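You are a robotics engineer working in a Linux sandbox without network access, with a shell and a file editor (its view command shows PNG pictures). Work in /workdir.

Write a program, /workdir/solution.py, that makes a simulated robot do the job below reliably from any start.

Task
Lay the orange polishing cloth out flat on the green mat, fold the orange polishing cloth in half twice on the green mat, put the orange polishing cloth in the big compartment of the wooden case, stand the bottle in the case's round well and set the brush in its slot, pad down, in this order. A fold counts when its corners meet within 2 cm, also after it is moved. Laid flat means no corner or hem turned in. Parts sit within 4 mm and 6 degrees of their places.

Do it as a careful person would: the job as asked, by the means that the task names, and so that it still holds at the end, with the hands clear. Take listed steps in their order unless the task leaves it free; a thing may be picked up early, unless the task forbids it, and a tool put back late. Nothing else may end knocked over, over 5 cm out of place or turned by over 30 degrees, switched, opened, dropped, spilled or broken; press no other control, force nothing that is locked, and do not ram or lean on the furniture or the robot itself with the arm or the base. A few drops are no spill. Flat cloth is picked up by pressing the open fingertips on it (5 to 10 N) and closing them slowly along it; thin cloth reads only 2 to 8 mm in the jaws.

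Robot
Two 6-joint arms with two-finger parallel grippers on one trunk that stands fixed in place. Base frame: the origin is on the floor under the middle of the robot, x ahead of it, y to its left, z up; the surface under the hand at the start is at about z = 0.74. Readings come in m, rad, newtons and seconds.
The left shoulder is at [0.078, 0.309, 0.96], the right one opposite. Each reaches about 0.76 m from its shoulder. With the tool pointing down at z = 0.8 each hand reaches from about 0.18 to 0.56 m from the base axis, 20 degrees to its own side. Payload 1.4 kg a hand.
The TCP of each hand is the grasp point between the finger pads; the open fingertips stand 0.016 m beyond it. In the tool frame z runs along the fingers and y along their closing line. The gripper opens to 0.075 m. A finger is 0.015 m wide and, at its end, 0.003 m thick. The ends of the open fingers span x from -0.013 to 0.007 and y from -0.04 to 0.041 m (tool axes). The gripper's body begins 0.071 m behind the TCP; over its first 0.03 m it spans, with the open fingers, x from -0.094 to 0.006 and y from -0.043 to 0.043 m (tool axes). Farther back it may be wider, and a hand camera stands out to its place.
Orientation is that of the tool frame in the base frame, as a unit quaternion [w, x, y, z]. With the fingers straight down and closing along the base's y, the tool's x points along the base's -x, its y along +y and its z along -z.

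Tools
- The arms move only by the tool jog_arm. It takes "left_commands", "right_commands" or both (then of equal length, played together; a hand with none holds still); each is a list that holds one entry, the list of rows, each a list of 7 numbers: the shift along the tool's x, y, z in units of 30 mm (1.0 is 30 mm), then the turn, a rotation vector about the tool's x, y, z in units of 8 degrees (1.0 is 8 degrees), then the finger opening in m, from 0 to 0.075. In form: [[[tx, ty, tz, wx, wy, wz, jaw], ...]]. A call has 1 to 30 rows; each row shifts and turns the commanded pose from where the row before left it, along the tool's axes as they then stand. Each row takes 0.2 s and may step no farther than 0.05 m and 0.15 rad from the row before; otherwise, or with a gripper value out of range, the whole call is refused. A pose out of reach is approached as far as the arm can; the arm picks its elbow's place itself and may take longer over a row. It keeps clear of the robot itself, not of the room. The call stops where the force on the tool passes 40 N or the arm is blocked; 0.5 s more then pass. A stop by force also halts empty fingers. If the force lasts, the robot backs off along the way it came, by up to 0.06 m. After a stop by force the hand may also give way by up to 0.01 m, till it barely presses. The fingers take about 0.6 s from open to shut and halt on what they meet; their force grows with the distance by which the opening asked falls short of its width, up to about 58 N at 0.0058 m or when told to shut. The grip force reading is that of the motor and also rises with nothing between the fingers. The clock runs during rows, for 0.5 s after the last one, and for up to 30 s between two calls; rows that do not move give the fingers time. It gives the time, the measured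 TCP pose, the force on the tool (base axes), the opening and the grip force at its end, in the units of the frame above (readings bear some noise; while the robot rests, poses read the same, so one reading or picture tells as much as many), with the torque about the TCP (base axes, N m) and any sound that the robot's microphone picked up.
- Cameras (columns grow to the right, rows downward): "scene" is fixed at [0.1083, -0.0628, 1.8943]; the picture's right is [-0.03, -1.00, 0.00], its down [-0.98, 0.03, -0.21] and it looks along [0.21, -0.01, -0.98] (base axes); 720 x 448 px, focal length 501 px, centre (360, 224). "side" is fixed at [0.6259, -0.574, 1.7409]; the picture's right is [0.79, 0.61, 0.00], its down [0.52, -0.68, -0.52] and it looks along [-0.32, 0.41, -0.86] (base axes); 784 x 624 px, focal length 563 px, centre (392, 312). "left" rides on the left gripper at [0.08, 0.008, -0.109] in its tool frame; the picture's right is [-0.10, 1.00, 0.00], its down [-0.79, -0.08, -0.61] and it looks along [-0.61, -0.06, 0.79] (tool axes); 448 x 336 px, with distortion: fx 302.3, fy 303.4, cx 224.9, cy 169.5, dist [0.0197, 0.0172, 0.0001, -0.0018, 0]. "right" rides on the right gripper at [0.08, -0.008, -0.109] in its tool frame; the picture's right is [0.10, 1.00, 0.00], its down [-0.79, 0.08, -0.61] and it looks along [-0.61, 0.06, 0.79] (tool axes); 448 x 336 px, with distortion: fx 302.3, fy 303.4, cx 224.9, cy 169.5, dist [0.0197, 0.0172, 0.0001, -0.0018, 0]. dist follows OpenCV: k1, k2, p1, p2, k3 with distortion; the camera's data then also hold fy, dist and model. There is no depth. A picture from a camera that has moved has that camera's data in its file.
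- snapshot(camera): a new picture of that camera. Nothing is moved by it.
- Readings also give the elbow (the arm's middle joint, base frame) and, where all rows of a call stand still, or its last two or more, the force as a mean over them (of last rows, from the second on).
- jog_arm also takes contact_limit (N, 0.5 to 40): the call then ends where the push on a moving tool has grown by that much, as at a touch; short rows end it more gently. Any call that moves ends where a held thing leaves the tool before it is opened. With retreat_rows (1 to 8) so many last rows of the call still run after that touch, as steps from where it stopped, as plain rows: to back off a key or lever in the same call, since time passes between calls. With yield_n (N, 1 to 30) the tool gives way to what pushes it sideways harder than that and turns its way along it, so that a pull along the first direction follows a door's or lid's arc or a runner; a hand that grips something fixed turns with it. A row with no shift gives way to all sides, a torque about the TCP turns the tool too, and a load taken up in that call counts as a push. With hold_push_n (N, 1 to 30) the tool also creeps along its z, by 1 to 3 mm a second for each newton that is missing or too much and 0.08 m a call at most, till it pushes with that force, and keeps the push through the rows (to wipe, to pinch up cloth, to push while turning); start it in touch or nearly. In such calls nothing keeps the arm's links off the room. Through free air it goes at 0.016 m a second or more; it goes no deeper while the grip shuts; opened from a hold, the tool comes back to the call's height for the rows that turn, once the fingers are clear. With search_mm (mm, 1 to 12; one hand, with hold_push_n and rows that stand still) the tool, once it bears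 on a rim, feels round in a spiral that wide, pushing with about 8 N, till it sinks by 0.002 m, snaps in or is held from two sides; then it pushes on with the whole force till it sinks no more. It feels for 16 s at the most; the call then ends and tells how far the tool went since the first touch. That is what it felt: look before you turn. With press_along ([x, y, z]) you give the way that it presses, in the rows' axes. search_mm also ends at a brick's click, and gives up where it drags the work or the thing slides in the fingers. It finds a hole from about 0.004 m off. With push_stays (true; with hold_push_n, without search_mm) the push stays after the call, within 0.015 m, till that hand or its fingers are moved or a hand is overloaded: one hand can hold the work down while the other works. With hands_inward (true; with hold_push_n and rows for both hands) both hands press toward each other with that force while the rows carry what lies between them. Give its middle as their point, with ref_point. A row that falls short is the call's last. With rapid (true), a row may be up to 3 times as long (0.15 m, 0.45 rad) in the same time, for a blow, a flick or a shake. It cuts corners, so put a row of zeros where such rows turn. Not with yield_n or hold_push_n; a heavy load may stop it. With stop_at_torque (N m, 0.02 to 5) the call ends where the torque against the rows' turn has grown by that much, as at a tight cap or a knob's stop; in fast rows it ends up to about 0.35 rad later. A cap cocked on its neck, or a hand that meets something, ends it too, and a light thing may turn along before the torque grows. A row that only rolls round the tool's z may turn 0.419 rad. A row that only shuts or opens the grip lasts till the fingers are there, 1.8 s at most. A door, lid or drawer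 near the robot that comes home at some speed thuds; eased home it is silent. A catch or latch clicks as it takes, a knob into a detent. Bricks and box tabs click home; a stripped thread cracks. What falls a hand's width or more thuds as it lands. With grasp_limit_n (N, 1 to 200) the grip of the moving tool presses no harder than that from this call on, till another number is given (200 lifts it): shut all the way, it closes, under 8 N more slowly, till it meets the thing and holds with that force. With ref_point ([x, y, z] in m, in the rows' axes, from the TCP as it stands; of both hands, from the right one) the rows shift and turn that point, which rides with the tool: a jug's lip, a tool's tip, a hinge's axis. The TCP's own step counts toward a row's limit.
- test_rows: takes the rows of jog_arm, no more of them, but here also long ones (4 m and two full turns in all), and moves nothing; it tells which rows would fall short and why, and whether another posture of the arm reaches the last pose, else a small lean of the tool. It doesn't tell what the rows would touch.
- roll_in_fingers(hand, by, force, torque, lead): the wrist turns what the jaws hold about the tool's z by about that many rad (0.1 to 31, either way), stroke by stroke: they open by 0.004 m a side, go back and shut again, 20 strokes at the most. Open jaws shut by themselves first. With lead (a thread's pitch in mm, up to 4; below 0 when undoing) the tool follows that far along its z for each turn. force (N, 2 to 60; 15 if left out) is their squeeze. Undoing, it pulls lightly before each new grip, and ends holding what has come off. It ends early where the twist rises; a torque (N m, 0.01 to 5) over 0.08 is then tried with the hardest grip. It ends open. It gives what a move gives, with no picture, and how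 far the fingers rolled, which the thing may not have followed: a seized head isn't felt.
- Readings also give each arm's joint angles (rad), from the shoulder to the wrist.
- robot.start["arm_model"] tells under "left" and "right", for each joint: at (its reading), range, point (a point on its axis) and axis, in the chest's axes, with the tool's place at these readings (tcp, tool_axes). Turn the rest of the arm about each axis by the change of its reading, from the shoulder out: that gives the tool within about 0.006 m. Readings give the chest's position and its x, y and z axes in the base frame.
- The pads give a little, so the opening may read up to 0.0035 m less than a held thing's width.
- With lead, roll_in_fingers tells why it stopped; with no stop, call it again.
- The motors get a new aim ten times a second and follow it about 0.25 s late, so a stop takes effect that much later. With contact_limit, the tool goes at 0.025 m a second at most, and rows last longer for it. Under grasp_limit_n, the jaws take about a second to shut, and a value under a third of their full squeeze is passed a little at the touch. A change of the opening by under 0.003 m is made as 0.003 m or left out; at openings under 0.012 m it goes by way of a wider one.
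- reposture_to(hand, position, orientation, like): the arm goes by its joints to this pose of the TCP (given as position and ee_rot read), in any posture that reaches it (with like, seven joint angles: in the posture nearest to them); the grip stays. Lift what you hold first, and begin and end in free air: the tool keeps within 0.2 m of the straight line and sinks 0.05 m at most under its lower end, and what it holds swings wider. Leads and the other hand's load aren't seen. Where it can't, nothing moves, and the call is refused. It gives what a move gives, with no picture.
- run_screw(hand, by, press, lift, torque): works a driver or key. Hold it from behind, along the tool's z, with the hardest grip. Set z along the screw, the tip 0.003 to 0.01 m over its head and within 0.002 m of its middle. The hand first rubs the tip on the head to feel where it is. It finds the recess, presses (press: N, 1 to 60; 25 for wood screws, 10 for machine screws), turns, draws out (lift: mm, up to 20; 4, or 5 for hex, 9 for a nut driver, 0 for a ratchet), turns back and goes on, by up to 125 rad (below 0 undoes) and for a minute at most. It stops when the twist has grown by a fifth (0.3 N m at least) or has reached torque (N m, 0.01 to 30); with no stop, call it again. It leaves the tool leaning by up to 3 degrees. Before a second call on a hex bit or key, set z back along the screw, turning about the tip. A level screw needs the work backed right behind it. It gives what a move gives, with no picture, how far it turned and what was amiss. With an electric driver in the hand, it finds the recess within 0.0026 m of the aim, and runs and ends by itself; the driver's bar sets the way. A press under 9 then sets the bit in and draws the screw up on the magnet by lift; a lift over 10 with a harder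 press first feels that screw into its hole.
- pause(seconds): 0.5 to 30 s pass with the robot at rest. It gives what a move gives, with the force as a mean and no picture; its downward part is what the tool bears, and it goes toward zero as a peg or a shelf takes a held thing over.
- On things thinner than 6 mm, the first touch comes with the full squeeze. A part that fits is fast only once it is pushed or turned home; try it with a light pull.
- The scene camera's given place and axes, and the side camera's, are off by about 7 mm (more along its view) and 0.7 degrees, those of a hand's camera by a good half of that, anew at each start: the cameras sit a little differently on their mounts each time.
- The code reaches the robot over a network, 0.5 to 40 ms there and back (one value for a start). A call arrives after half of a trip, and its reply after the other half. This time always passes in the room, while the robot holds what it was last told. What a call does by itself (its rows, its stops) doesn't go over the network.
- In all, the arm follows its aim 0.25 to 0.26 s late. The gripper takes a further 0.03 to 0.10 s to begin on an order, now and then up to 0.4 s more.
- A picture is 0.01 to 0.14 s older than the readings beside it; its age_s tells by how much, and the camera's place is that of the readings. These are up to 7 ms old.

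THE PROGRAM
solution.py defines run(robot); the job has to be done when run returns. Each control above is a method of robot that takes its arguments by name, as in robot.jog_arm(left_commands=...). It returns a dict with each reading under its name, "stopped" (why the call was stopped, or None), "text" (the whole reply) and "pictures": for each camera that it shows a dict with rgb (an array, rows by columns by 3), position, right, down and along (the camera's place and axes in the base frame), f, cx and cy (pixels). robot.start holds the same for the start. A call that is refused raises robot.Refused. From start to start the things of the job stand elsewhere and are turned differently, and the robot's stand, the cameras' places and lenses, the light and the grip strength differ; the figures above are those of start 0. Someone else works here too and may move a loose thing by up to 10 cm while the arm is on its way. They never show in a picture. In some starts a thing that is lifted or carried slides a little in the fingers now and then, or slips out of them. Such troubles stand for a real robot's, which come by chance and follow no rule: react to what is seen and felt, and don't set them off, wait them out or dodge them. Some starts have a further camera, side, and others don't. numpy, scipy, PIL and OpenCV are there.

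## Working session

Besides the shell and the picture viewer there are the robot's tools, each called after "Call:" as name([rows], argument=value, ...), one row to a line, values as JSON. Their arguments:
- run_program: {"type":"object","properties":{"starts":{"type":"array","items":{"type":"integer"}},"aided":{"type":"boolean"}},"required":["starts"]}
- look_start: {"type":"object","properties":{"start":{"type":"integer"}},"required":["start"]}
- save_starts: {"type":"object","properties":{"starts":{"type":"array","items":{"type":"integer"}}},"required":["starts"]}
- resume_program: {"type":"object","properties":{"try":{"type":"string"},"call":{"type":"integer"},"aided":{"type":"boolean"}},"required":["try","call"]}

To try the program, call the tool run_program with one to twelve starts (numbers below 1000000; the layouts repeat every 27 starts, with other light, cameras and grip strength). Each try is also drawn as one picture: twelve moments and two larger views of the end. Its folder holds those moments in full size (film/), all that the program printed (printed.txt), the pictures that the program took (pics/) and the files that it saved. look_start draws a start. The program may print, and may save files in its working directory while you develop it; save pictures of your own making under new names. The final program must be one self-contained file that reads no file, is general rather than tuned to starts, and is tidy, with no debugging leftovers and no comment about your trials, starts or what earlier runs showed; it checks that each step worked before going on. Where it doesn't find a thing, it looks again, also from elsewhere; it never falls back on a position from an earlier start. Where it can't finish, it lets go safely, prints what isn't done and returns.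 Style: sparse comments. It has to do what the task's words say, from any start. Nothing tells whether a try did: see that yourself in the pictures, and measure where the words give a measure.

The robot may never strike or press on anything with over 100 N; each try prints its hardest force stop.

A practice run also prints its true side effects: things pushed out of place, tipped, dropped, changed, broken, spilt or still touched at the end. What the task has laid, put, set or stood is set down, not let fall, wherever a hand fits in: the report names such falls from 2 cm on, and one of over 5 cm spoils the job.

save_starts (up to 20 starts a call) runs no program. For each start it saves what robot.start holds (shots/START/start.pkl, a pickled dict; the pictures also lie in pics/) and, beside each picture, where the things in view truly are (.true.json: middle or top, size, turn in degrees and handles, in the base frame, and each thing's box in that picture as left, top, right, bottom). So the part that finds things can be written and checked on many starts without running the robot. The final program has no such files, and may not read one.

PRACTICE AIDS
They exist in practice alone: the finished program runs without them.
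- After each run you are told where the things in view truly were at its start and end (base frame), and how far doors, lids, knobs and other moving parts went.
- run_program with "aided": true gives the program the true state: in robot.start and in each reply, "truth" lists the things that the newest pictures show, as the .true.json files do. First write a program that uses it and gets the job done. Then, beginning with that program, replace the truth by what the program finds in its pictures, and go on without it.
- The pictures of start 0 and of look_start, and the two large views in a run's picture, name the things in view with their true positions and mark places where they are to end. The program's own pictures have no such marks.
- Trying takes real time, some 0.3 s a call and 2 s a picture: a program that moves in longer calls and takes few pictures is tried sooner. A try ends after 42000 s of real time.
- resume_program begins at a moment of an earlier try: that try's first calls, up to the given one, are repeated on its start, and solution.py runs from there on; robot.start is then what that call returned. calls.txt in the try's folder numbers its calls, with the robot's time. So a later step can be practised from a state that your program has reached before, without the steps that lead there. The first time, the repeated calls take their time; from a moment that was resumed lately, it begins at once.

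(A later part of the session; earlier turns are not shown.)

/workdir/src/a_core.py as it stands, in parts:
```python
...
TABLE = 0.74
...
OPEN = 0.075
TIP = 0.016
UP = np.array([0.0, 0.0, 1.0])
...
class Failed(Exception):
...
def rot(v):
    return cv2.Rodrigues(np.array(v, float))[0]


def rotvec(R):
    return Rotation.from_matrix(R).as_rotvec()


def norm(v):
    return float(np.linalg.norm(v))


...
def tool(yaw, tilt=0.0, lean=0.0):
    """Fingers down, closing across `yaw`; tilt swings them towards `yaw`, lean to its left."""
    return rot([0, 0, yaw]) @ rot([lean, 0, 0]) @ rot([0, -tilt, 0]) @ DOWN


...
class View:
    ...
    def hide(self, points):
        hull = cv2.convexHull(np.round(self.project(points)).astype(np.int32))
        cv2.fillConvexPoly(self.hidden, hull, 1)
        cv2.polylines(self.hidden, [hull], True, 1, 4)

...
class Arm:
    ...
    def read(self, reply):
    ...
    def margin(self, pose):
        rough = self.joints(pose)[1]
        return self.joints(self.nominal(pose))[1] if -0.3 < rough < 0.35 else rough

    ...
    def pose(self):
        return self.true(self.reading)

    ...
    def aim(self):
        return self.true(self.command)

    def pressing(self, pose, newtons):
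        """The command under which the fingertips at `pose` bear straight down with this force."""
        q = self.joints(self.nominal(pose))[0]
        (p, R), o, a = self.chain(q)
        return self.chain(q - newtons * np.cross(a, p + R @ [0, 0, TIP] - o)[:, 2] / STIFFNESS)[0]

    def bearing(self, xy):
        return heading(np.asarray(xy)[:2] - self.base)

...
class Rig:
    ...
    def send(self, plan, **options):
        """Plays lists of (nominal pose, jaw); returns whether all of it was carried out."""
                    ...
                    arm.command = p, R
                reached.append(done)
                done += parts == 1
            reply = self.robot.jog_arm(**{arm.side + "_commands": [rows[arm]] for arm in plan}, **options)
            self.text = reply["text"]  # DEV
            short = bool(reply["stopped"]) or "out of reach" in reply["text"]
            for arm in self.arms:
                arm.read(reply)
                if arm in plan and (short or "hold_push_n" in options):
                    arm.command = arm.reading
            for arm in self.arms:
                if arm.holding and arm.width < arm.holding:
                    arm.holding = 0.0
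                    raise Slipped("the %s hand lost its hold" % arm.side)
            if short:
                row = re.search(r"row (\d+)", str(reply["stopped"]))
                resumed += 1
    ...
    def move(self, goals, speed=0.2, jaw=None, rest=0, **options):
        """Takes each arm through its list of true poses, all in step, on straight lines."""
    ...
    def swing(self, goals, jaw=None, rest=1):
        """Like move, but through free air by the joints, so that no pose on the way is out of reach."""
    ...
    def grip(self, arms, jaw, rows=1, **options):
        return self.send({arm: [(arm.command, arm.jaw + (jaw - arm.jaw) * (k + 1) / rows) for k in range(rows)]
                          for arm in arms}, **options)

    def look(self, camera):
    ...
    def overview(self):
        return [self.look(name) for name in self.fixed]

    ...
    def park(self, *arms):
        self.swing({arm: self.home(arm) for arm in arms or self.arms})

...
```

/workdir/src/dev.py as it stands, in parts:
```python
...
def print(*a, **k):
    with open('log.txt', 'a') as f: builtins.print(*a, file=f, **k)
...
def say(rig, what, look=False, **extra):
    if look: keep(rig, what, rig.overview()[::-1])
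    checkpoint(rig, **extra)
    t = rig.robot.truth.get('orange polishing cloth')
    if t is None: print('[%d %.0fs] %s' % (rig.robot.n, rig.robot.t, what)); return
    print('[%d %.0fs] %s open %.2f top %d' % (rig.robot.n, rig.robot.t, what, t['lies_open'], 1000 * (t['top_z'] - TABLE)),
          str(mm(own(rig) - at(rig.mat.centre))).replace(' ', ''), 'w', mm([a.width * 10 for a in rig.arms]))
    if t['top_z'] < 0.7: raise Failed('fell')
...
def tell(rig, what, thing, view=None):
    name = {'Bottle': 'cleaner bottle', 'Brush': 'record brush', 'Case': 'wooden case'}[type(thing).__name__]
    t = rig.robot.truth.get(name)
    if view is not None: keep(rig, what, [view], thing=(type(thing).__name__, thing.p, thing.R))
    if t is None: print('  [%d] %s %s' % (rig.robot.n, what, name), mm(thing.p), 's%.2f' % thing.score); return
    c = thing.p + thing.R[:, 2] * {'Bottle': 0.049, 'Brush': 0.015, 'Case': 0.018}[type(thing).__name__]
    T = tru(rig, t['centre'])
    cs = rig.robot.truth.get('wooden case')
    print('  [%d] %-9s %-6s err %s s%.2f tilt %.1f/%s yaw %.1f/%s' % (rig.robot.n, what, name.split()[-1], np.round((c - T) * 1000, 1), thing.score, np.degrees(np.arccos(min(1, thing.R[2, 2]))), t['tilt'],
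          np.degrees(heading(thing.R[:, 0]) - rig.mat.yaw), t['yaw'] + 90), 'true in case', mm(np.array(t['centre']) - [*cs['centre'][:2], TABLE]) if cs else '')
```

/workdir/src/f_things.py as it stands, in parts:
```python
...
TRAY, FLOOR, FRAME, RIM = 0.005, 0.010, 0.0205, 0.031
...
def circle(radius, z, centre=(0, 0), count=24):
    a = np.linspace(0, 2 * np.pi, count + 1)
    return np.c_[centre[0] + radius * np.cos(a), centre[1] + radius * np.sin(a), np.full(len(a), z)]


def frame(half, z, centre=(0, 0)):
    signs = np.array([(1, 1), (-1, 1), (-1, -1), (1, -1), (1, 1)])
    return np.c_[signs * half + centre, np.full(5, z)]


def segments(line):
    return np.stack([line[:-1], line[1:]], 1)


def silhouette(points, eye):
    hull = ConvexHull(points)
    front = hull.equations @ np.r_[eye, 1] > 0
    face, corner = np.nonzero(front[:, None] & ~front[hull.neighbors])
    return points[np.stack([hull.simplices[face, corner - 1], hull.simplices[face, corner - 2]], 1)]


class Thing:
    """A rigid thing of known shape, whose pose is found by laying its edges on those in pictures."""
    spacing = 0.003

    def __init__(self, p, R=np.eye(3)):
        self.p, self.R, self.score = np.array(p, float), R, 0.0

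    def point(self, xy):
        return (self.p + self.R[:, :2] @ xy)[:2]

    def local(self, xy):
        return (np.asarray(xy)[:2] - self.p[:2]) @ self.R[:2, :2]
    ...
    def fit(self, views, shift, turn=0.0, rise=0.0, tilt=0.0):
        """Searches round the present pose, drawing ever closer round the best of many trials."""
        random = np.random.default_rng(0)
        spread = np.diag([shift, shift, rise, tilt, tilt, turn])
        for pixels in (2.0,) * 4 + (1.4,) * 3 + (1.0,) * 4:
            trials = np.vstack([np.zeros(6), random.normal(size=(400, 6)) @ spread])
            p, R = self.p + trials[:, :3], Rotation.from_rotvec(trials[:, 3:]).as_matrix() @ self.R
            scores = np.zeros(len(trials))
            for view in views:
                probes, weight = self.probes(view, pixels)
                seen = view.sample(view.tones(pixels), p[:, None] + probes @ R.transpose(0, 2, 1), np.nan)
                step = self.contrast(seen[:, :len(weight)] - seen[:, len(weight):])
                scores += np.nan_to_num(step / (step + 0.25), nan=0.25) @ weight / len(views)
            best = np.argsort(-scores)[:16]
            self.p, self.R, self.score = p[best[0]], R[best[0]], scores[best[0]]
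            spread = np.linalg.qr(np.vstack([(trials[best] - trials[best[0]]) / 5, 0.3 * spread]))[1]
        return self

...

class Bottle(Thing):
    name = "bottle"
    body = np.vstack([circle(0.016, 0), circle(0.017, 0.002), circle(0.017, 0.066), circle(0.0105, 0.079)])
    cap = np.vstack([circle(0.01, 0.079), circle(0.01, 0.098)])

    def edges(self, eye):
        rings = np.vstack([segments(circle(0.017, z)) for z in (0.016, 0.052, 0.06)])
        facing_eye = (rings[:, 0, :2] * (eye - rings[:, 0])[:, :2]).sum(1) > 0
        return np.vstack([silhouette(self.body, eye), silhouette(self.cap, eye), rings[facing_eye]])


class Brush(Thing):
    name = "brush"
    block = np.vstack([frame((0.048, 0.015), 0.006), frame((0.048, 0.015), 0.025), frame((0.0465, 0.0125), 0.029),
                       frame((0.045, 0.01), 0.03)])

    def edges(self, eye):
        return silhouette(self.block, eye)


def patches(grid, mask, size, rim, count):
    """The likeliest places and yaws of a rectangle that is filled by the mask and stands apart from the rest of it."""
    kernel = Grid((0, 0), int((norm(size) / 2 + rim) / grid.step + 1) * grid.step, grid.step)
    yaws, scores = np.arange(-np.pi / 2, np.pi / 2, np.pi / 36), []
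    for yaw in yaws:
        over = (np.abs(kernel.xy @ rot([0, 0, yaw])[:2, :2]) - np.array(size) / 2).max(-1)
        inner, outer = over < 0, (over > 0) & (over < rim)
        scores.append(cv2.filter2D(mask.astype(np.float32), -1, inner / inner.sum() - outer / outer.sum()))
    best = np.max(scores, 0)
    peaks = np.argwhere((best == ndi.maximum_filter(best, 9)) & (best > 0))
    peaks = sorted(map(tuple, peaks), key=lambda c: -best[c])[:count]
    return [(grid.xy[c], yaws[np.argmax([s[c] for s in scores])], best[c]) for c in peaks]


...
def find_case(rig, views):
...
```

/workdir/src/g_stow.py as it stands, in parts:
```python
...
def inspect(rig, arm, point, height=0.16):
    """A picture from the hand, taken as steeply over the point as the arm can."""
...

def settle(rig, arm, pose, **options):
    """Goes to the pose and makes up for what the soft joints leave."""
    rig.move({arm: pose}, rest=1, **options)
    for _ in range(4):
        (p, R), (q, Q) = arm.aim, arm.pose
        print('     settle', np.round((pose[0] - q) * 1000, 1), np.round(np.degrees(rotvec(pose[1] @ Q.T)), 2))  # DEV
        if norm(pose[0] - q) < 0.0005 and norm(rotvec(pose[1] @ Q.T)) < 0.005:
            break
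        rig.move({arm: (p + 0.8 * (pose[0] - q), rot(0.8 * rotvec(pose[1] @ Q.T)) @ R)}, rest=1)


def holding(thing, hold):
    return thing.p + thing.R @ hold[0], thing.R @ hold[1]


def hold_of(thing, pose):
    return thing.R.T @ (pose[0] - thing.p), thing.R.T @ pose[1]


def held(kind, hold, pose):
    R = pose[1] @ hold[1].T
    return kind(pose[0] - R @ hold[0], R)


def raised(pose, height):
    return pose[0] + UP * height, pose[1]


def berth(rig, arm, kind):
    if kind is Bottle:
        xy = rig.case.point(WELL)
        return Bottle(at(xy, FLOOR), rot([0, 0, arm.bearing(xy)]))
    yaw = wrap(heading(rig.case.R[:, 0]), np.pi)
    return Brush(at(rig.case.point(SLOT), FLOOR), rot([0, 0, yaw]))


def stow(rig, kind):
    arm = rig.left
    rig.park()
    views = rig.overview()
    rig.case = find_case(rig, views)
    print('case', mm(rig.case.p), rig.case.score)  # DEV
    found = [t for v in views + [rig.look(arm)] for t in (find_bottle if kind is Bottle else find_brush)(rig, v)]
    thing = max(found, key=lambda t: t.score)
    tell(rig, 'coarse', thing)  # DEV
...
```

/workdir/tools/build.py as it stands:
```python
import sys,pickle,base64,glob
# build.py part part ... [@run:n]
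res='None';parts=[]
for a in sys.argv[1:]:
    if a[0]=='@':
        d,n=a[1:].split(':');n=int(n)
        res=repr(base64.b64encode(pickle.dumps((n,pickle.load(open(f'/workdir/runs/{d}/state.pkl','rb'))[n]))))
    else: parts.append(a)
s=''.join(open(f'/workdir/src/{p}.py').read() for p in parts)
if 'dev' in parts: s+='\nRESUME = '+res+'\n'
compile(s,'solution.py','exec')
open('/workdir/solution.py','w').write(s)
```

View /workdir/view/t.png

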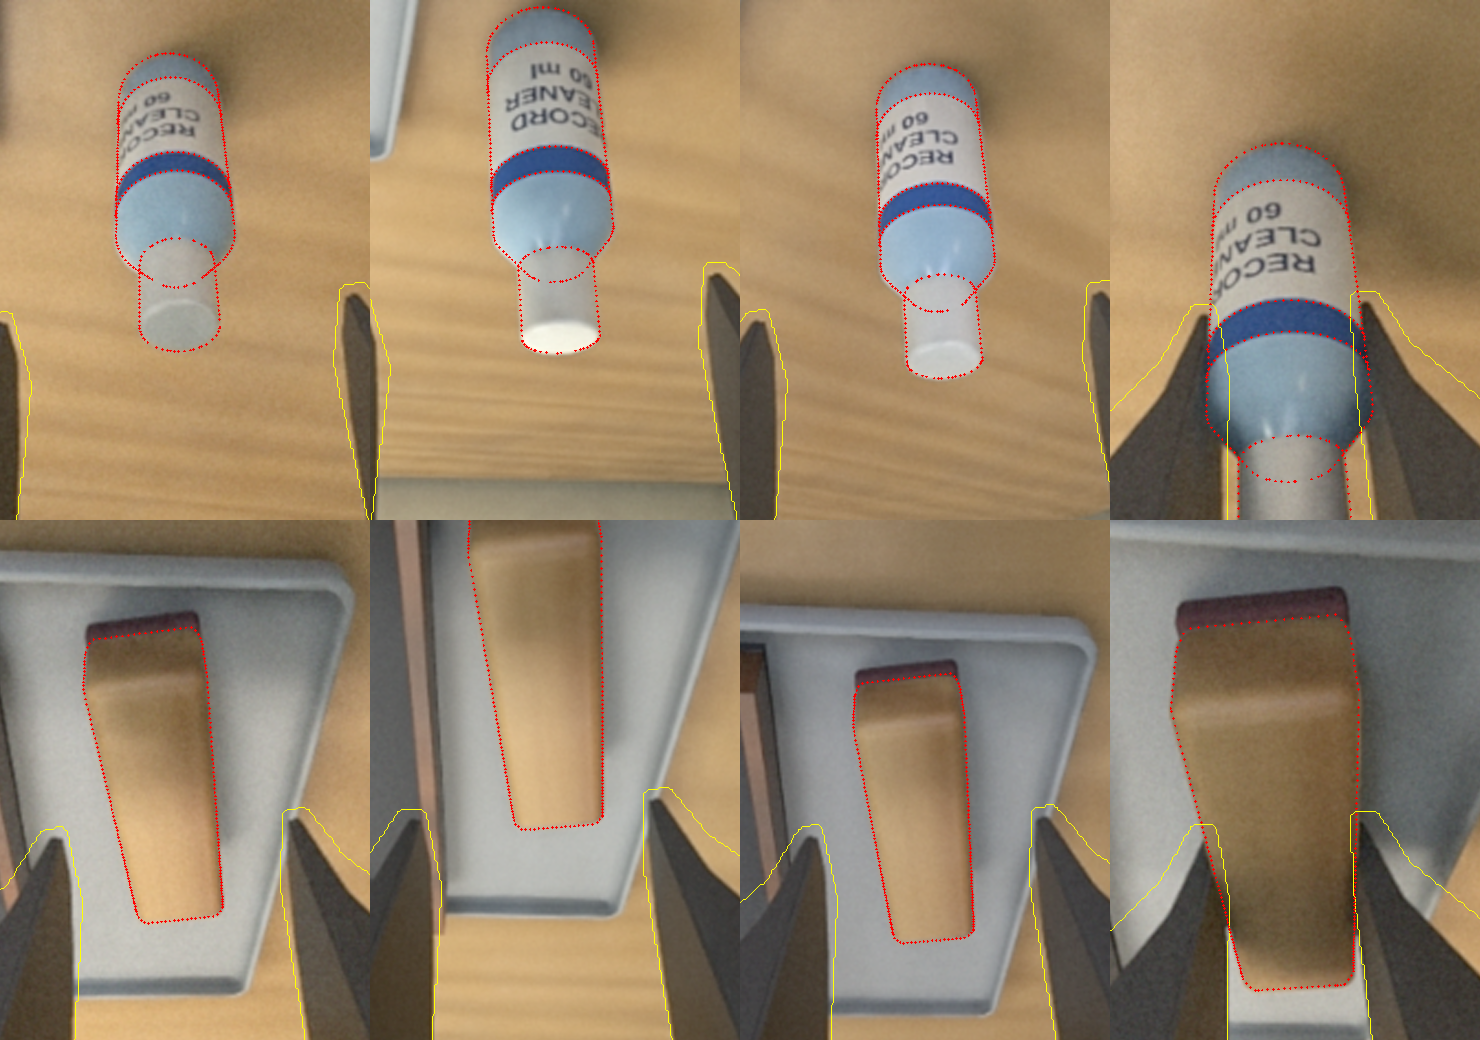

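```bash
cd /workdir && python3 - <<'E'
p='/workdir/src/f_things.py';s=open(p).read()
a=s.index("class Bottle");b=s.index("def patches")
s=s[:a]+'''class Bottle(Thing):
    name, handle, gap, mouth = "bottle", 0.058, OPEN, RIM
    toe, lean = np.array([-0.017, 0, 0]), np.array([0, -0.2, 0])
    body = np.vstack([circle(r, z) for r, z in ((0.0145, 0), (0.01675, 0.002), (0.01675, 0.0667), (0.0095, 0.0775))])
    cap = np.vstack([circle(0.01025, 0.0775), circle(0.01025, 0.0985)])
    bulk = np.vstack([body, cap])

    def edges(self, eye):
        rings = np.vstack([segments(circle(0.017, z)) for z in (0.0156, 0.0512, 0.059)])
        in_sight = (rings[:, 0, :2] * (eye - rings[:, 0])[:, :2]).sum(1) > 0
        return np.vstack([silhouette(self.body, eye), silhouette(self.cap, eye), rings[in_sight]])


class Brush(Thing):
    name, handle, gap, mouth = "brush", 0.029, 0.05, FRAME
    toe, lean = np.array([-0.048, -0.015, 0]), np.array([0.13, -0.06, 0])
    block = np.vstack([frame(half, z) for half, z in (
        ((0.0473, 0.0135), 0.006), ((0.0465, 0.015), 0.01), ((0.0465, 0.015), 0.026), ((0.0465, 0.0124), 0.029),
        ((0.044, 0.01), 0.0302))])
    bulk = np.vstack([block, frame((0.048, 0.015), 0)])

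    def edges(self, eye):
        return silhouette(self.block, eye)


'''+s[b:]
s=s.replace('''        spread = np.diag([shift, shift, rise, tilt, tilt, turn])
''','''        spread = np.diag([shift, shift, rise, tilt, tilt, turn * self.turns])
''').replace("    spacing = 0.003\n","    spacing, turns = 0.003, True\n").replace('''    name, handle, gap, mouth = "bottle", 0.058, OPEN, RIM
''','''    name, handle, gap, mouth, turns = "bottle", 0.058, OPEN, RIM, False
''')
open(p,'w').write(s)
p='/workdir/src/a_core.py';s=open(p).read()
s=s.replace('''    def pressing(self, pose, newtons):
        """The command under which the fingertips at `pose` bear straight down with this force."""''','''    def pressing(self, pose, newtons, point=(0, 0, TIP)):
        """The command under which this point of the tool at `pose` bears straight down with this force."""''')
s=s.replace("p + R @ [0, 0, TIP] - o)","p + R @ point - o)")
s=s.replace('''if arm in plan and (short or "hold_push_n" in options):''','''if arm in plan and short:''')
open(p,'w').write(s)
p='/workdir/src/g_stow.py';s=open(p).read()
a=s.index("def stow(")
s=s[:a]+'''def refit(thing, view, shift):
    """The thing standing level, unless the picture clearly shows it otherwise."""
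    thing.fit([view], shift, 10 * shift)
    loose = type(thing)(thing.p, thing.R).fit([view], 0.003, 0.03, 0.004, 0.08)
    tell(rig_[0], 'level', thing); tell(rig_[0], 'loose', loose)  # DEV
    return loose if loose.score > thing.score + 0.04 else thing


def pick(rig, arm, thing):
    """Grips the thing and returns the tool's pose in its frame."""
    kind = type(thing)
    if kind is Bottle:
        thing.R = rot([0, 0, arm.bearing(thing.p)])
    goal = berth(rig, arm, kind)
    for tilt in np.arange(0.3, 1.0, 0.05):
        hold = UP * kind.handle, tool(0, tilt)
        if min(arm.margin(raised(holding(t, hold), h)) for t in (thing, goal) for h in (0, 0.04)) > 0.15:
            break
    print('tilt', tilt)  # DEV
    p, R = holding(thing, hold)
    rig.swing({arm: (p - R[:, 2] * 0.07, R)}, jaw=kind.gap)
    view = rig.look(arm)
    thing.fit([view], 0.004, 0.03)
    tell(rig, 'near', thing, view)  # DEV
    settle(rig, arm, holding(thing, hold), 0.0015, speed=0.1)
    rig.grip([arm], 0, grasp_limit_n=25)
    rig.grip([arm], 0, 2)
    print('width', arm.width, arm.grip)  # DEV
    arm.holding = 0.02
    view = rig.look(arm)
    thing.fit([view], 0.002, 0.02)
    tell(rig, 'gripped', thing, view)  # DEV
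    return hold_of(thing, arm.pose)


def leaning(goal, shift, height, share):
    """The thing over its berth, its toe dipped and shifted towards the nearest wall."""
    R = goal.R @ rot(goal.lean * share)
    toe = goal.p + goal.R @ (goal.toe + np.sign(goal.toe) * shift) + UP * (goal.mouth - FLOOR + height)
    return type(goal)(toe - R @ goal.toe, R)


def insert(rig, arm, kind, hold):
    """Dips one edge of the held thing into its berth, sets it against the wall and rights it."""
    depth = kind.mouth - FLOOR
    rig.move({arm: raised(holding(berth(rig, arm, kind), hold), RIM + 0.008 - FLOOR)}, speed=0.15, rest=1)
    view = rig.look(arm)
    thing = held(kind, hold, view.tool)
    tell(rig, 'expected', thing)  # DEV
    thing.fit([view], 0.002, 0.02, 0.002, 0.03)
    tell(rig, 'carried', thing, view)  # DEV
    view.hide(thing.p + thing.bulk @ thing.R.T)
    rig.case.fit([view], 0.003, 0.005)
    tell(rig, 'case', rig.case)  # DEV
    say(rig, 'over')  # DEV
    goal = berth(rig, arm, kind)
    settle(rig, arm, holding(leaning(goal, -0.0025, 0.003, 1), hold), 0.001, speed=0.06)
    slack = arm.aim[0] - arm.pose[0]
    foot = -hold[0] @ hold[1]

    def follow(path):
        steps = []
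        for a, b in zip(path, path[1:]):
            for t in (1 / 3, 2 / 3, 1):
                shift, height, share, push = np.array(a) * (1 - t) + np.array(b) * t
                p, R = holding(leaning(goal, shift, height, share), hold)
                steps.append((arm.pressing((p + slack * [share, share, 0], R), push, foot), 0))
        rig.send({arm: steps + steps[-1:]})
        now = held(kind, hold, arm.pose)
        rig.look(arm); tell(rig, 'path', now, rig.look(arm)); print('      ', np.round(1000 * (now.p - goal.p), 1), arm.force)  # DEV
        return now.p[2] - goal.p[2]

    path = [(-0.0025, 0.003, 1, 0), (-0.0025, -0.004, 1, 1.5), (0.003, -0.005, 1, 1.5), (0.002, -0.009, 0.3, 1.5),
            (0, -0.01, 0, 1.5)]
    follow(path[:2]); follow(path[1:3])  # DEV
    return follow(path[2:]) < depth - 0.004 and follow([path[-1], (0, -depth, 0, 3.5)]) < 0.004


rig_ = []  # DEV
def stow(rig, kind):
    rig_.append(rig)  # DEV
    arm = rig.left
    rig.park()
    views = rig.overview()
    rig.case = find_case(rig, views)
    found = [t for v in views + [rig.look(arm)] for t in (find_bottle if kind is Bottle else find_brush)(rig, v)]
    thing = max(found, key=lambda t: t.score)
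    tell(rig, 'coarse', thing)  # DEV
    view = inspect(rig, arm, thing.p + UP * 0.04, 0.15)
    thing = refit(thing, view, 0.006)
    tell(rig, 'close', thing, view)  # DEV
    hold = pick(rig, arm, thing)
    top = TABLE + 0.045
    goal = berth(rig, arm, kind)
    rig.move({arm: [raised(arm.aim, top - thing.p[2]), raised(holding(goal, hold), top - goal.p[2])]}, speed=0.15)
    for _ in range(3):
        if insert(rig, arm, kind, hold):
            break
    else:
        raise Failed('not in')
    arm.holding = 0.0
    rig.grip([arm], arm.width + 0.008, 2, grasp_limit_n=200)
    rig.move({arm: [raised(arm.pose, 0.03)]}, speed=0.08)
    rig.move({arm: [raised(arm.pose, 0.07)]}, jaw=kind.gap)
    view = inspect(rig, arm, goal.p + UP * 0.04, 0.15)
    goal = refit(berth(rig, arm, kind), view, 0.003)
    tell(rig, 'end', goal, view)  # DEV
    say(rig, 'stowed')  # DEV
'''
a=s.index("def settle(");b=s.index("def holding(")
s=s[:a]+'''def settle(rig, arm, pose, within, **options):
    """Goes to the pose and makes up for what the soft joints leave."""
    rig.move({arm: pose}, rest=1, **options)
    for _ in range(4):
        (p, R), miss = arm.aim, pose[0] - arm.pose[0]
        if norm(miss * [1, 1, 0.4]) < within:
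            break
        rig.move({arm: (p + 0.8 * miss, R)}, rest=1)
    print('     settle', _, np.round((pose[0] - arm.pose[0]) * 1000, 1), np.round(np.degrees(rotvec(pose[1] @ arm.pose[1].T)), 2))  # DEV


'''+s[b:]
open(p,'w').write(s)
E
python3 tools/build.py a_core b_hands c_see d_spread f_things g_stow dev exp19
```

```text
(no output)
```

Call:
run_program(starts=[0,21,8], aided=true)

```text
start 0: the program ran to its end; ended at 102 s after 92 calls; force stops 1, the hardest at 47 N; side effects: none; picture: runs/030_start0/film.png
truly, at the start (base frame, m): orange polishing cloth middle [0.447, -0.444, 0.756], its own corners [[0.411, -0.342, 0.741], [0.452, -0.416, 0.741], [0.53, -0.51, 0.741], [0.487, -0.414, 0.741]], 26% lying open; green mat top [0.475, -0.155, 0.74], turned -90.0 degrees; big compartment of the wooden case top [0.435, 0.198, 0.75], turned -90.0 degrees; cleaner bottle middle [0.5, 0.435, 0.789], turned -43.0 degrees; record brush middle [0.399, 0.332, 0.76], turned -81.0 degrees; cleaning job tray middle [0.435, 0.21, 0.747], turned -90.0 degrees; wooden case middle [0.435, 0.168, 0.758], turned -90.0 degrees
truly, at the end (base frame, m): orange polishing cloth middle [0.447, -0.444, 0.756], its own corners [[0.411, -0.342, 0.741], [0.452, -0.416, 0.741], [0.53, -0.51, 0.741], [0.487, -0.414, 0.741]], 26% lying open; green mat top [0.475, -0.155, 0.74], turned -90.0 degrees; big compartment of the wooden case top [0.434, 0.199, 0.75], turned -90.0 degrees; cleaner bottle middle [0.488, 0.084, 0.799], turned -87.0 degrees; record brush middle [0.481, 0.328, 0.76], turned -87.0 degrees; wooden case middle [0.434, 0.169, 0.758], turned -90.0 degrees; cleaning job tray middle [0.435, 0.21, 0.747], turned -90.0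 degrees

start 21: the program ran to its end; ended at 114 s after 111 calls; force stops 0; side effects: none; picture: runs/030_start21/film.png
truly, at the start (base frame, m): orange polishing cloth middle [0.498, -0.327, 0.757], its own corners [[0.483, -0.223, 0.741], [0.485, -0.309, 0.741], [0.556, -0.415, 0.741], [0.536, -0.292, 0.741]], 26% lying open; green mat top [0.575, -0.055, 0.74], turned -90.0 degrees; big compartment of the wooden case top [0.535, 0.298, 0.75], turned -90.0 degrees; cleaner bottle middle [0.585, 0.518, 0.789], turned -89.0 degrees; record brush middle [0.499, 0.432, 0.76], turned -81.0 degrees; cleaning job tray middle [0.535, 0.31, 0.747], turned -90.0 degrees; wooden case middle [0.535, 0.268, 0.758], turned -90.0 degrees
truly, at the end (base frame, m): orange polishing cloth middle [0.498, -0.327, 0.757], its own corners [[0.483, -0.223, 0.741], [0.485, -0.309, 0.741], [0.556, -0.415, 0.741], [0.536, -0.292, 0.741]], 26% lying open; green mat top [0.575, -0.055, 0.74], turned -90.0 degrees; big compartment of the wooden case top [0.531, 0.298, 0.75], turned -91.0 degrees; cleaner bottle middle [0.584, 0.183, 0.799], turned -122.0 degrees; record brush middle [0.501, 0.183, 0.765], turned -91.0 degrees; cleaning job tray middle [0.535, 0.31, 0.747], turned -90.0 degrees; wooden case middle [0.53, 0.268, 0.758], turned -91.0 degrees; channel one fader middle [0.534, -0.698, 0.789], slid to 0.0 (shut 0.0, open 0.07)
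truly, parts that move: channel one fader slides from 0 (shut) to 70 (open) mm: 0 at the start, 0 to 0 on the way, 0 at the end; channel two fader slides from 0 (shut) to 70 (open) mm: 8 at the start, 8 to 8 on the way, 8 at the end

start 8: the program ran to its end; ended at 121 s after 111 calls; force stops 0; side effects: none; picture: runs/030_start8/film.png
truly, at the start (base frame, m): orange polishing cloth middle [0.462, -0.385, 0.754], its own corners [[0.44, -0.281, 0.741], [0.469, -0.356, 0.741], [0.56, -0.476, 0.741], [0.374, -0.395, 0.741]], 35% lying open; green mat top [0.425, -0.055, 0.74], turned -90.0 degrees; big compartment of the wooden case top [0.385, 0.298, 0.75], turned -90.0 degrees; cleaner bottle middle [0.453, 0.543, 0.789], turned -13.0 degrees; record brush middle [0.349, 0.432, 0.76], turned -81.0 degrees; cleaning job tray middle [0.385, 0.31, 0.747], turned -90.0 degrees; wooden case middle [0.385, 0.268, 0.758], turned -90.0 degrees
truly, at the end (base frame, m): orange polishing cloth middle [0.462, -0.385, 0.754], its own corners [[0.44, -0.281, 0.741], [0.469, -0.356, 0.741], [0.56, -0.476, 0.741], [0.374, -0.395, 0.741]], 35% lying open; green mat top [0.425, -0.055, 0.74], turned -90.0 degrees; big compartment of the wooden case top [0.384, 0.296, 0.75], turned -90.0 degrees; cleaner bottle middle [0.437, 0.181, 0.799], turned -66.0 degrees; record brush middle [0.354, 0.182, 0.765], turned -91.0 degrees; cleaning job tray middle [0.385, 0.31, 0.747], turned -90.0 degrees; wooden case middle [0.383, 0.266, 0.758], turned -90.0 degrees; channel one fader middle [0.384, -0.697, 0.789], slid to 0.0 (shut 0.0, open 0.07); channel two fader middle [0.381, -0.728, 0.789], slid to 0.008 (shut 0.0, open 0.07); channel three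 fader middle [0.366, -0.755, 0.789], slid to 0.004 (shut 0.0, open 0.07); channel four fader middle [0.351, -0.781, 0.789], slid to 0.0 (shut 0.0, open 0.07); channel five fader middle [0.347, -0.812, 0.789], slid to 0.008 (shut 0.0, open 0.07)
truly, parts that move: channel one fader slides from 0 (shut) to 70 (open) mm: 0 at the start, 0 to 0 on the way, 0 at the end; channel two fader slides from 0 (shut) to 70 (open) mm: 8 at the start, 8 to 8 on the way, 8 at the end; channel three fader slides from 0 (shut) to 70 (open) mm: 4 at the start, 4 to 4 on the way, 4 at the end; channel four fader slides from 0 (shut) to 70 (open) mm: 0 at the start, 0 to 0 on the way, 0 at the end; channel five fader slides from 0 (shut) to 70 (open) mm: 8 at the start, 8 to 8 on the way, 8 at the end
```

```bash
cd /workdir && cut -c1-150 runs/030_start21/log.txt | sed 's/true in case//' ; echo; tail -22 runs/030_start0/log.txt | cut -c1-190| sed 's/true in case//'
```

```text
[37 42s] cal open 0.26 top 51 [[-92,-168,1],[-90,-254,1],[-19,-360,1],[-39,-237,1]] w [752, 752]
  [41] coarse    bottle err [2.7 2.9 0. ] s0.65 tilt 0.0/0 yaw 0.0/1.0  [50, 250, 49]
  [43] level     bottle err [-0.   1.7  0. ] s0.63 tilt 0.0/0 yaw 0.0/1.0  [50, 250, 49]
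  [43] loose     bottle err [-3.6  0.4  4.6] s0.64 tilt 1.3/0 yaw 0.0/1.0  [50, 250, 49]
  [43] close     bottle err [-0.   1.7  0. ] s0.63 tilt 0.0/0 yaw 0.0/1.0  [50, 250, 49]
tilt 0.5499999999999999
  [45] near      bottle err [-1.4  4.6  0. ] s0.63 tilt 0.0/0 yaw 22.5/1.0  [50, 250, 49]
     settle 2 [-0.4 -0.5  1.2] [-0.08  0.09 -0.05]
width 0.0324 19.8
  [51] gripped   bottle err [-1.7  4.7  0. ] s0.57 tilt 0.0/0 yaw 22.5/1.0  [50, 250, 49]
  [54] expected  bottle err [ 1.2  1.2 -2.1] s0.00 tilt 0.7/1 yaw -12.6/-32.0  [53, -87, 87]
  [54] carried   bottle err [ 0.6  1.2 -2.3] s0.60 tilt 1.2/1 yaw -12.6/-32.0  [53, -87, 87]
  [54] case      case   err [0.2 1.9 0. ] s0.31 tilt 0.0/0 yaw -0.1/0.0  [0, 0, 18]
[54 63s] over open 0.26 top 51 [[-92,-168,1],[-90,-254,1],[-19,-360,1],[-39,-237,1]] w [320, 752]
     settle 2 [-0.3 -0.5  0.1] [-0.33 -1.3   0.14]
  [60] path      bottle err [ 1.4  0.8 -1.5] s0.00 tilt 10.4/10 yaw -12.4/-31.0  [47, -82, 75]
       [ 0.4  0.5 15.3] [ 0.2  0.  -0.2]
  [63] path      bottle err [ 1.1  1.6 -2.2] s0.00 tilt 10.8/11 yaw -12.5/-31.0  [47, -83, 72]
       [-1.6  1.1 11.6] [ 1.5 -1.1 -1.1]
  [66] path      bottle err [ 0.9  1.3 -1.9] s0.00 tilt 0.8/1 yaw -12.5/-32.0  [54, -85, 65]
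       [-5.4  0.7  4.1] [-1.3  0.5 -0.1]
  [69] path      bottle err [ 0.6  0.6 -1.9] s0.00 tilt 1.0/1 yaw -12.6/-32.0  [54, -86, 59]
       [-5.8  0.5 -1.9] [-0.9  1.   2.8]
  [74] level     bottle err [-2.3 -3.1  0. ] s0.54 tilt 0.0/0 yaw -12.4/-32.0  [53, -86, 59]
  [74] loose     bottle err [-9.5 -1.5 10.8] s0.59 tilt 5.2/0 yaw -12.4/-32.0  [53, -86, 59]
  [74] end       bottle err [-9.5 -1.5 10.8] s0.59 tilt 5.2/0 yaw -12.4/-32.0  [53, -86, 59]
[74 77s] stowed open 0.26 top 51 [[-92,-168,1],[-90,-254,1],[-19,-360,1],[-39,-237,1]] w [744, 752]
  [78] coarse    brush  err [0.  2.2 0. ] s0.70 tilt 0.0/0 yaw 9.2/9.0  [-32, 162, 20]
  [80] level     brush  err [1.8 1.1 0. ] s0.68 tilt 0.0/0 yaw 9.0/9.0  [-32, 162, 20]
  [80] loose     brush  err [1.5 1.3 0.7] s0.68 tilt 1.4/0 yaw 9.0/9.0  [-32, 162, 20]
  [80] close     brush  err [1.8 1.1 0. ] s0.68 tilt 0.0/0 yaw 9.0/9.0  [-32, 162, 20]
tilt 0.3
  [82] near      brush  err [1.5 3.1 0. ] s0.68 tilt 0.0/0 yaw 9.1/9.0  [-32, 162, 20]
     settle 1 [ 0.1 -1.1 -0.2] [-0.01 -0.35  0.19]
width 0.0296 21.9
  [87] gripped   brush  err [1.3 2.9 0. ] s0.53 tilt 0.0/0 yaw 10.0/9.0  [-32, 163, 20]
  [90] expected  brush  err [ 1.7  0.5 -0.9] s0.00 tilt 0.4/0 yaw -1.0/-2.0  [-31, -84, 57]
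  [90] carried   brush  err [0.5 0.8 1. ] s0.58 tilt 0.8/0 yaw -0.9/-2.0  [-31, -84, 57]
  [90] case      case   err [ 2. -0.  0.] s0.34 tilt 0.0/0 yaw -1.2/-1.0  [0, 0, 18]
[90 97s] over open 0.26 top 51 [[-92,-168,1],[-90,-254,1],[-19,-360,1],[-39,-237,1]] w [296, 752]
     settle 2 [0.2 0.1 0.8] [ 0.25 -0.28 -0.21]
  [96] path      brush  err [ 1.7  0.4 -1.3] s0.00 tilt 7.8/8 yaw -1.4/-2.0  [-28, -86, 37]
       [ 1.8  1.2 10.9] [-0.4  0.5  1.8]
  [99] path      brush  err [ 1.9 -0.4 -1.3] s0.00 tilt 8.4/9 yaw -1.4/-2.0  [-31, -88, 36]
       [-0.8 -1.5  9.9] [3.4 0.9 0.3]
  [102] path      brush  err [ 2.2  1.9 -1.7] s0.00 tilt 0.4/1 yaw -1.0/-2.0  [-30, -85, 27]
       [-0.3  0.9  0.3] [ 0.8 -0.5  1.4]
  [105] path      brush  err [ 2.1  1.4 -1.9] s0.00 tilt 0.2/0 yaw -1.2/-2.0  [-30, -85, 27]
       [-0.5  0.3  0.1] [-0.3  0.3  3.2]
  [110] level     brush  err [ 0.1 -0.2  0. ] s0.77 tilt 0.0/0 yaw -1.6/-1.0  [-29, -85, 25]
  [110] loose     brush  err [-2.3  0.8  6.4] s0.78 tilt 3.0/0 yaw -2.0/-1.0  [-29, -85, 25]
  [110] end       brush  err [ 0.1 -0.2  0. ] s0.77 tilt 0.0/0 yaw -1.6/-1.0  [-29, -85, 25]
[110 111s] stowed open 0.26 top 51 [[-92,-168,1],[-90,-254,1],[-19,-360,1],[-39,-237,1]] w [500, 752]

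       [-2.   0.  14.1] [-0.7  0.1 -0.4]
  [64] path      bottle err [ 0.   0.9 -1.5] s0.00 tilt 10.8/11 yaw -27.3/2.0  [47, -81, 72]
       [-1.7  0.6 12.4] [ 2.2 -0.6 -1.1]
  [67] path      bottle err [ 0.4  1.2 -2.4] s0.00 tilt 1.1/1 yaw -27.2/2.0  [55, -85, 66]
       [-3.4  2.4  4.6] [-0.7  0.7 -0.5]
  [70] path      bottle err [-0.9  0.6 -2.5] s0.00 tilt 1.2/1 yaw -27.2/3.0  [55, -85, 59]
       [-4.8  1.9 -2.4] [-1.3  1.   2.7]
  [75] level     bottle err [ 0.1 -0.3  0. ] s0.53 tilt 0.0/0 yaw -27.3/3.0  [54, -85, 59]
  [75] loose     bottle err [-2.7  1.1  6.7] s0.58 tilt 4.2/0 yaw -27.3/3.0  [54, -85, 59]
  [75] end       bottle err [-2.7  1.1  6.7] s0.58 tilt 4.2/0 yaw -27.3/3.0  [54, -85, 59]
[75 80s] stowed open 0.26 top 51 [[-64,-187,1],[-23,-261,1],[55,-355,1],[12,-259,1]] w [749, 749]
  [79] coarse    brush  err [-0.1  0.2  0. ] s0.73 tilt 0.0/0 yaw 9.5/9.0  [-35, 163, 20]
  [81] level     brush  err [0.5 0.7 0. ] s0.68 tilt 0.0/0 yaw 9.0/9.0  [-35, 163, 20]
  [81] loose     brush  err [-0.   0.8  2. ] s0.68 tilt 1.4/0 yaw 9.1/9.0  [-35, 163, 20]
  [81] close     brush  err [0.5 0.7 0. ] s0.68 tilt 0.0/0 yaw 9.0/9.0  [-35, 163, 20]
tilt 0.3
  [83] near      brush  err [-39.   27.3   0. ] s0.25 tilt 0.0/0 yaw 7.7/9.0  [26, 150, 20]
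   ! stopped 88 stopped in row 2 (left hand): the force on the tool passed its limit at 47 N (the readings are from after the stop); the commanded pose is now the measured one
     settle 3 [ -2.3   4.1 -16.7] [5.42 3.84 0.1 ]
width 0.0 10.9
  [91] gripped   brush  err [-60.9  25.5   0. ] s0.23 tilt 0.0/0 yaw 7.8/3.0  [47, 159, 20]
EXC <run_path>.Slipped: the left hand lost its hold [('main', 1511), ('stow', 1417)]
```

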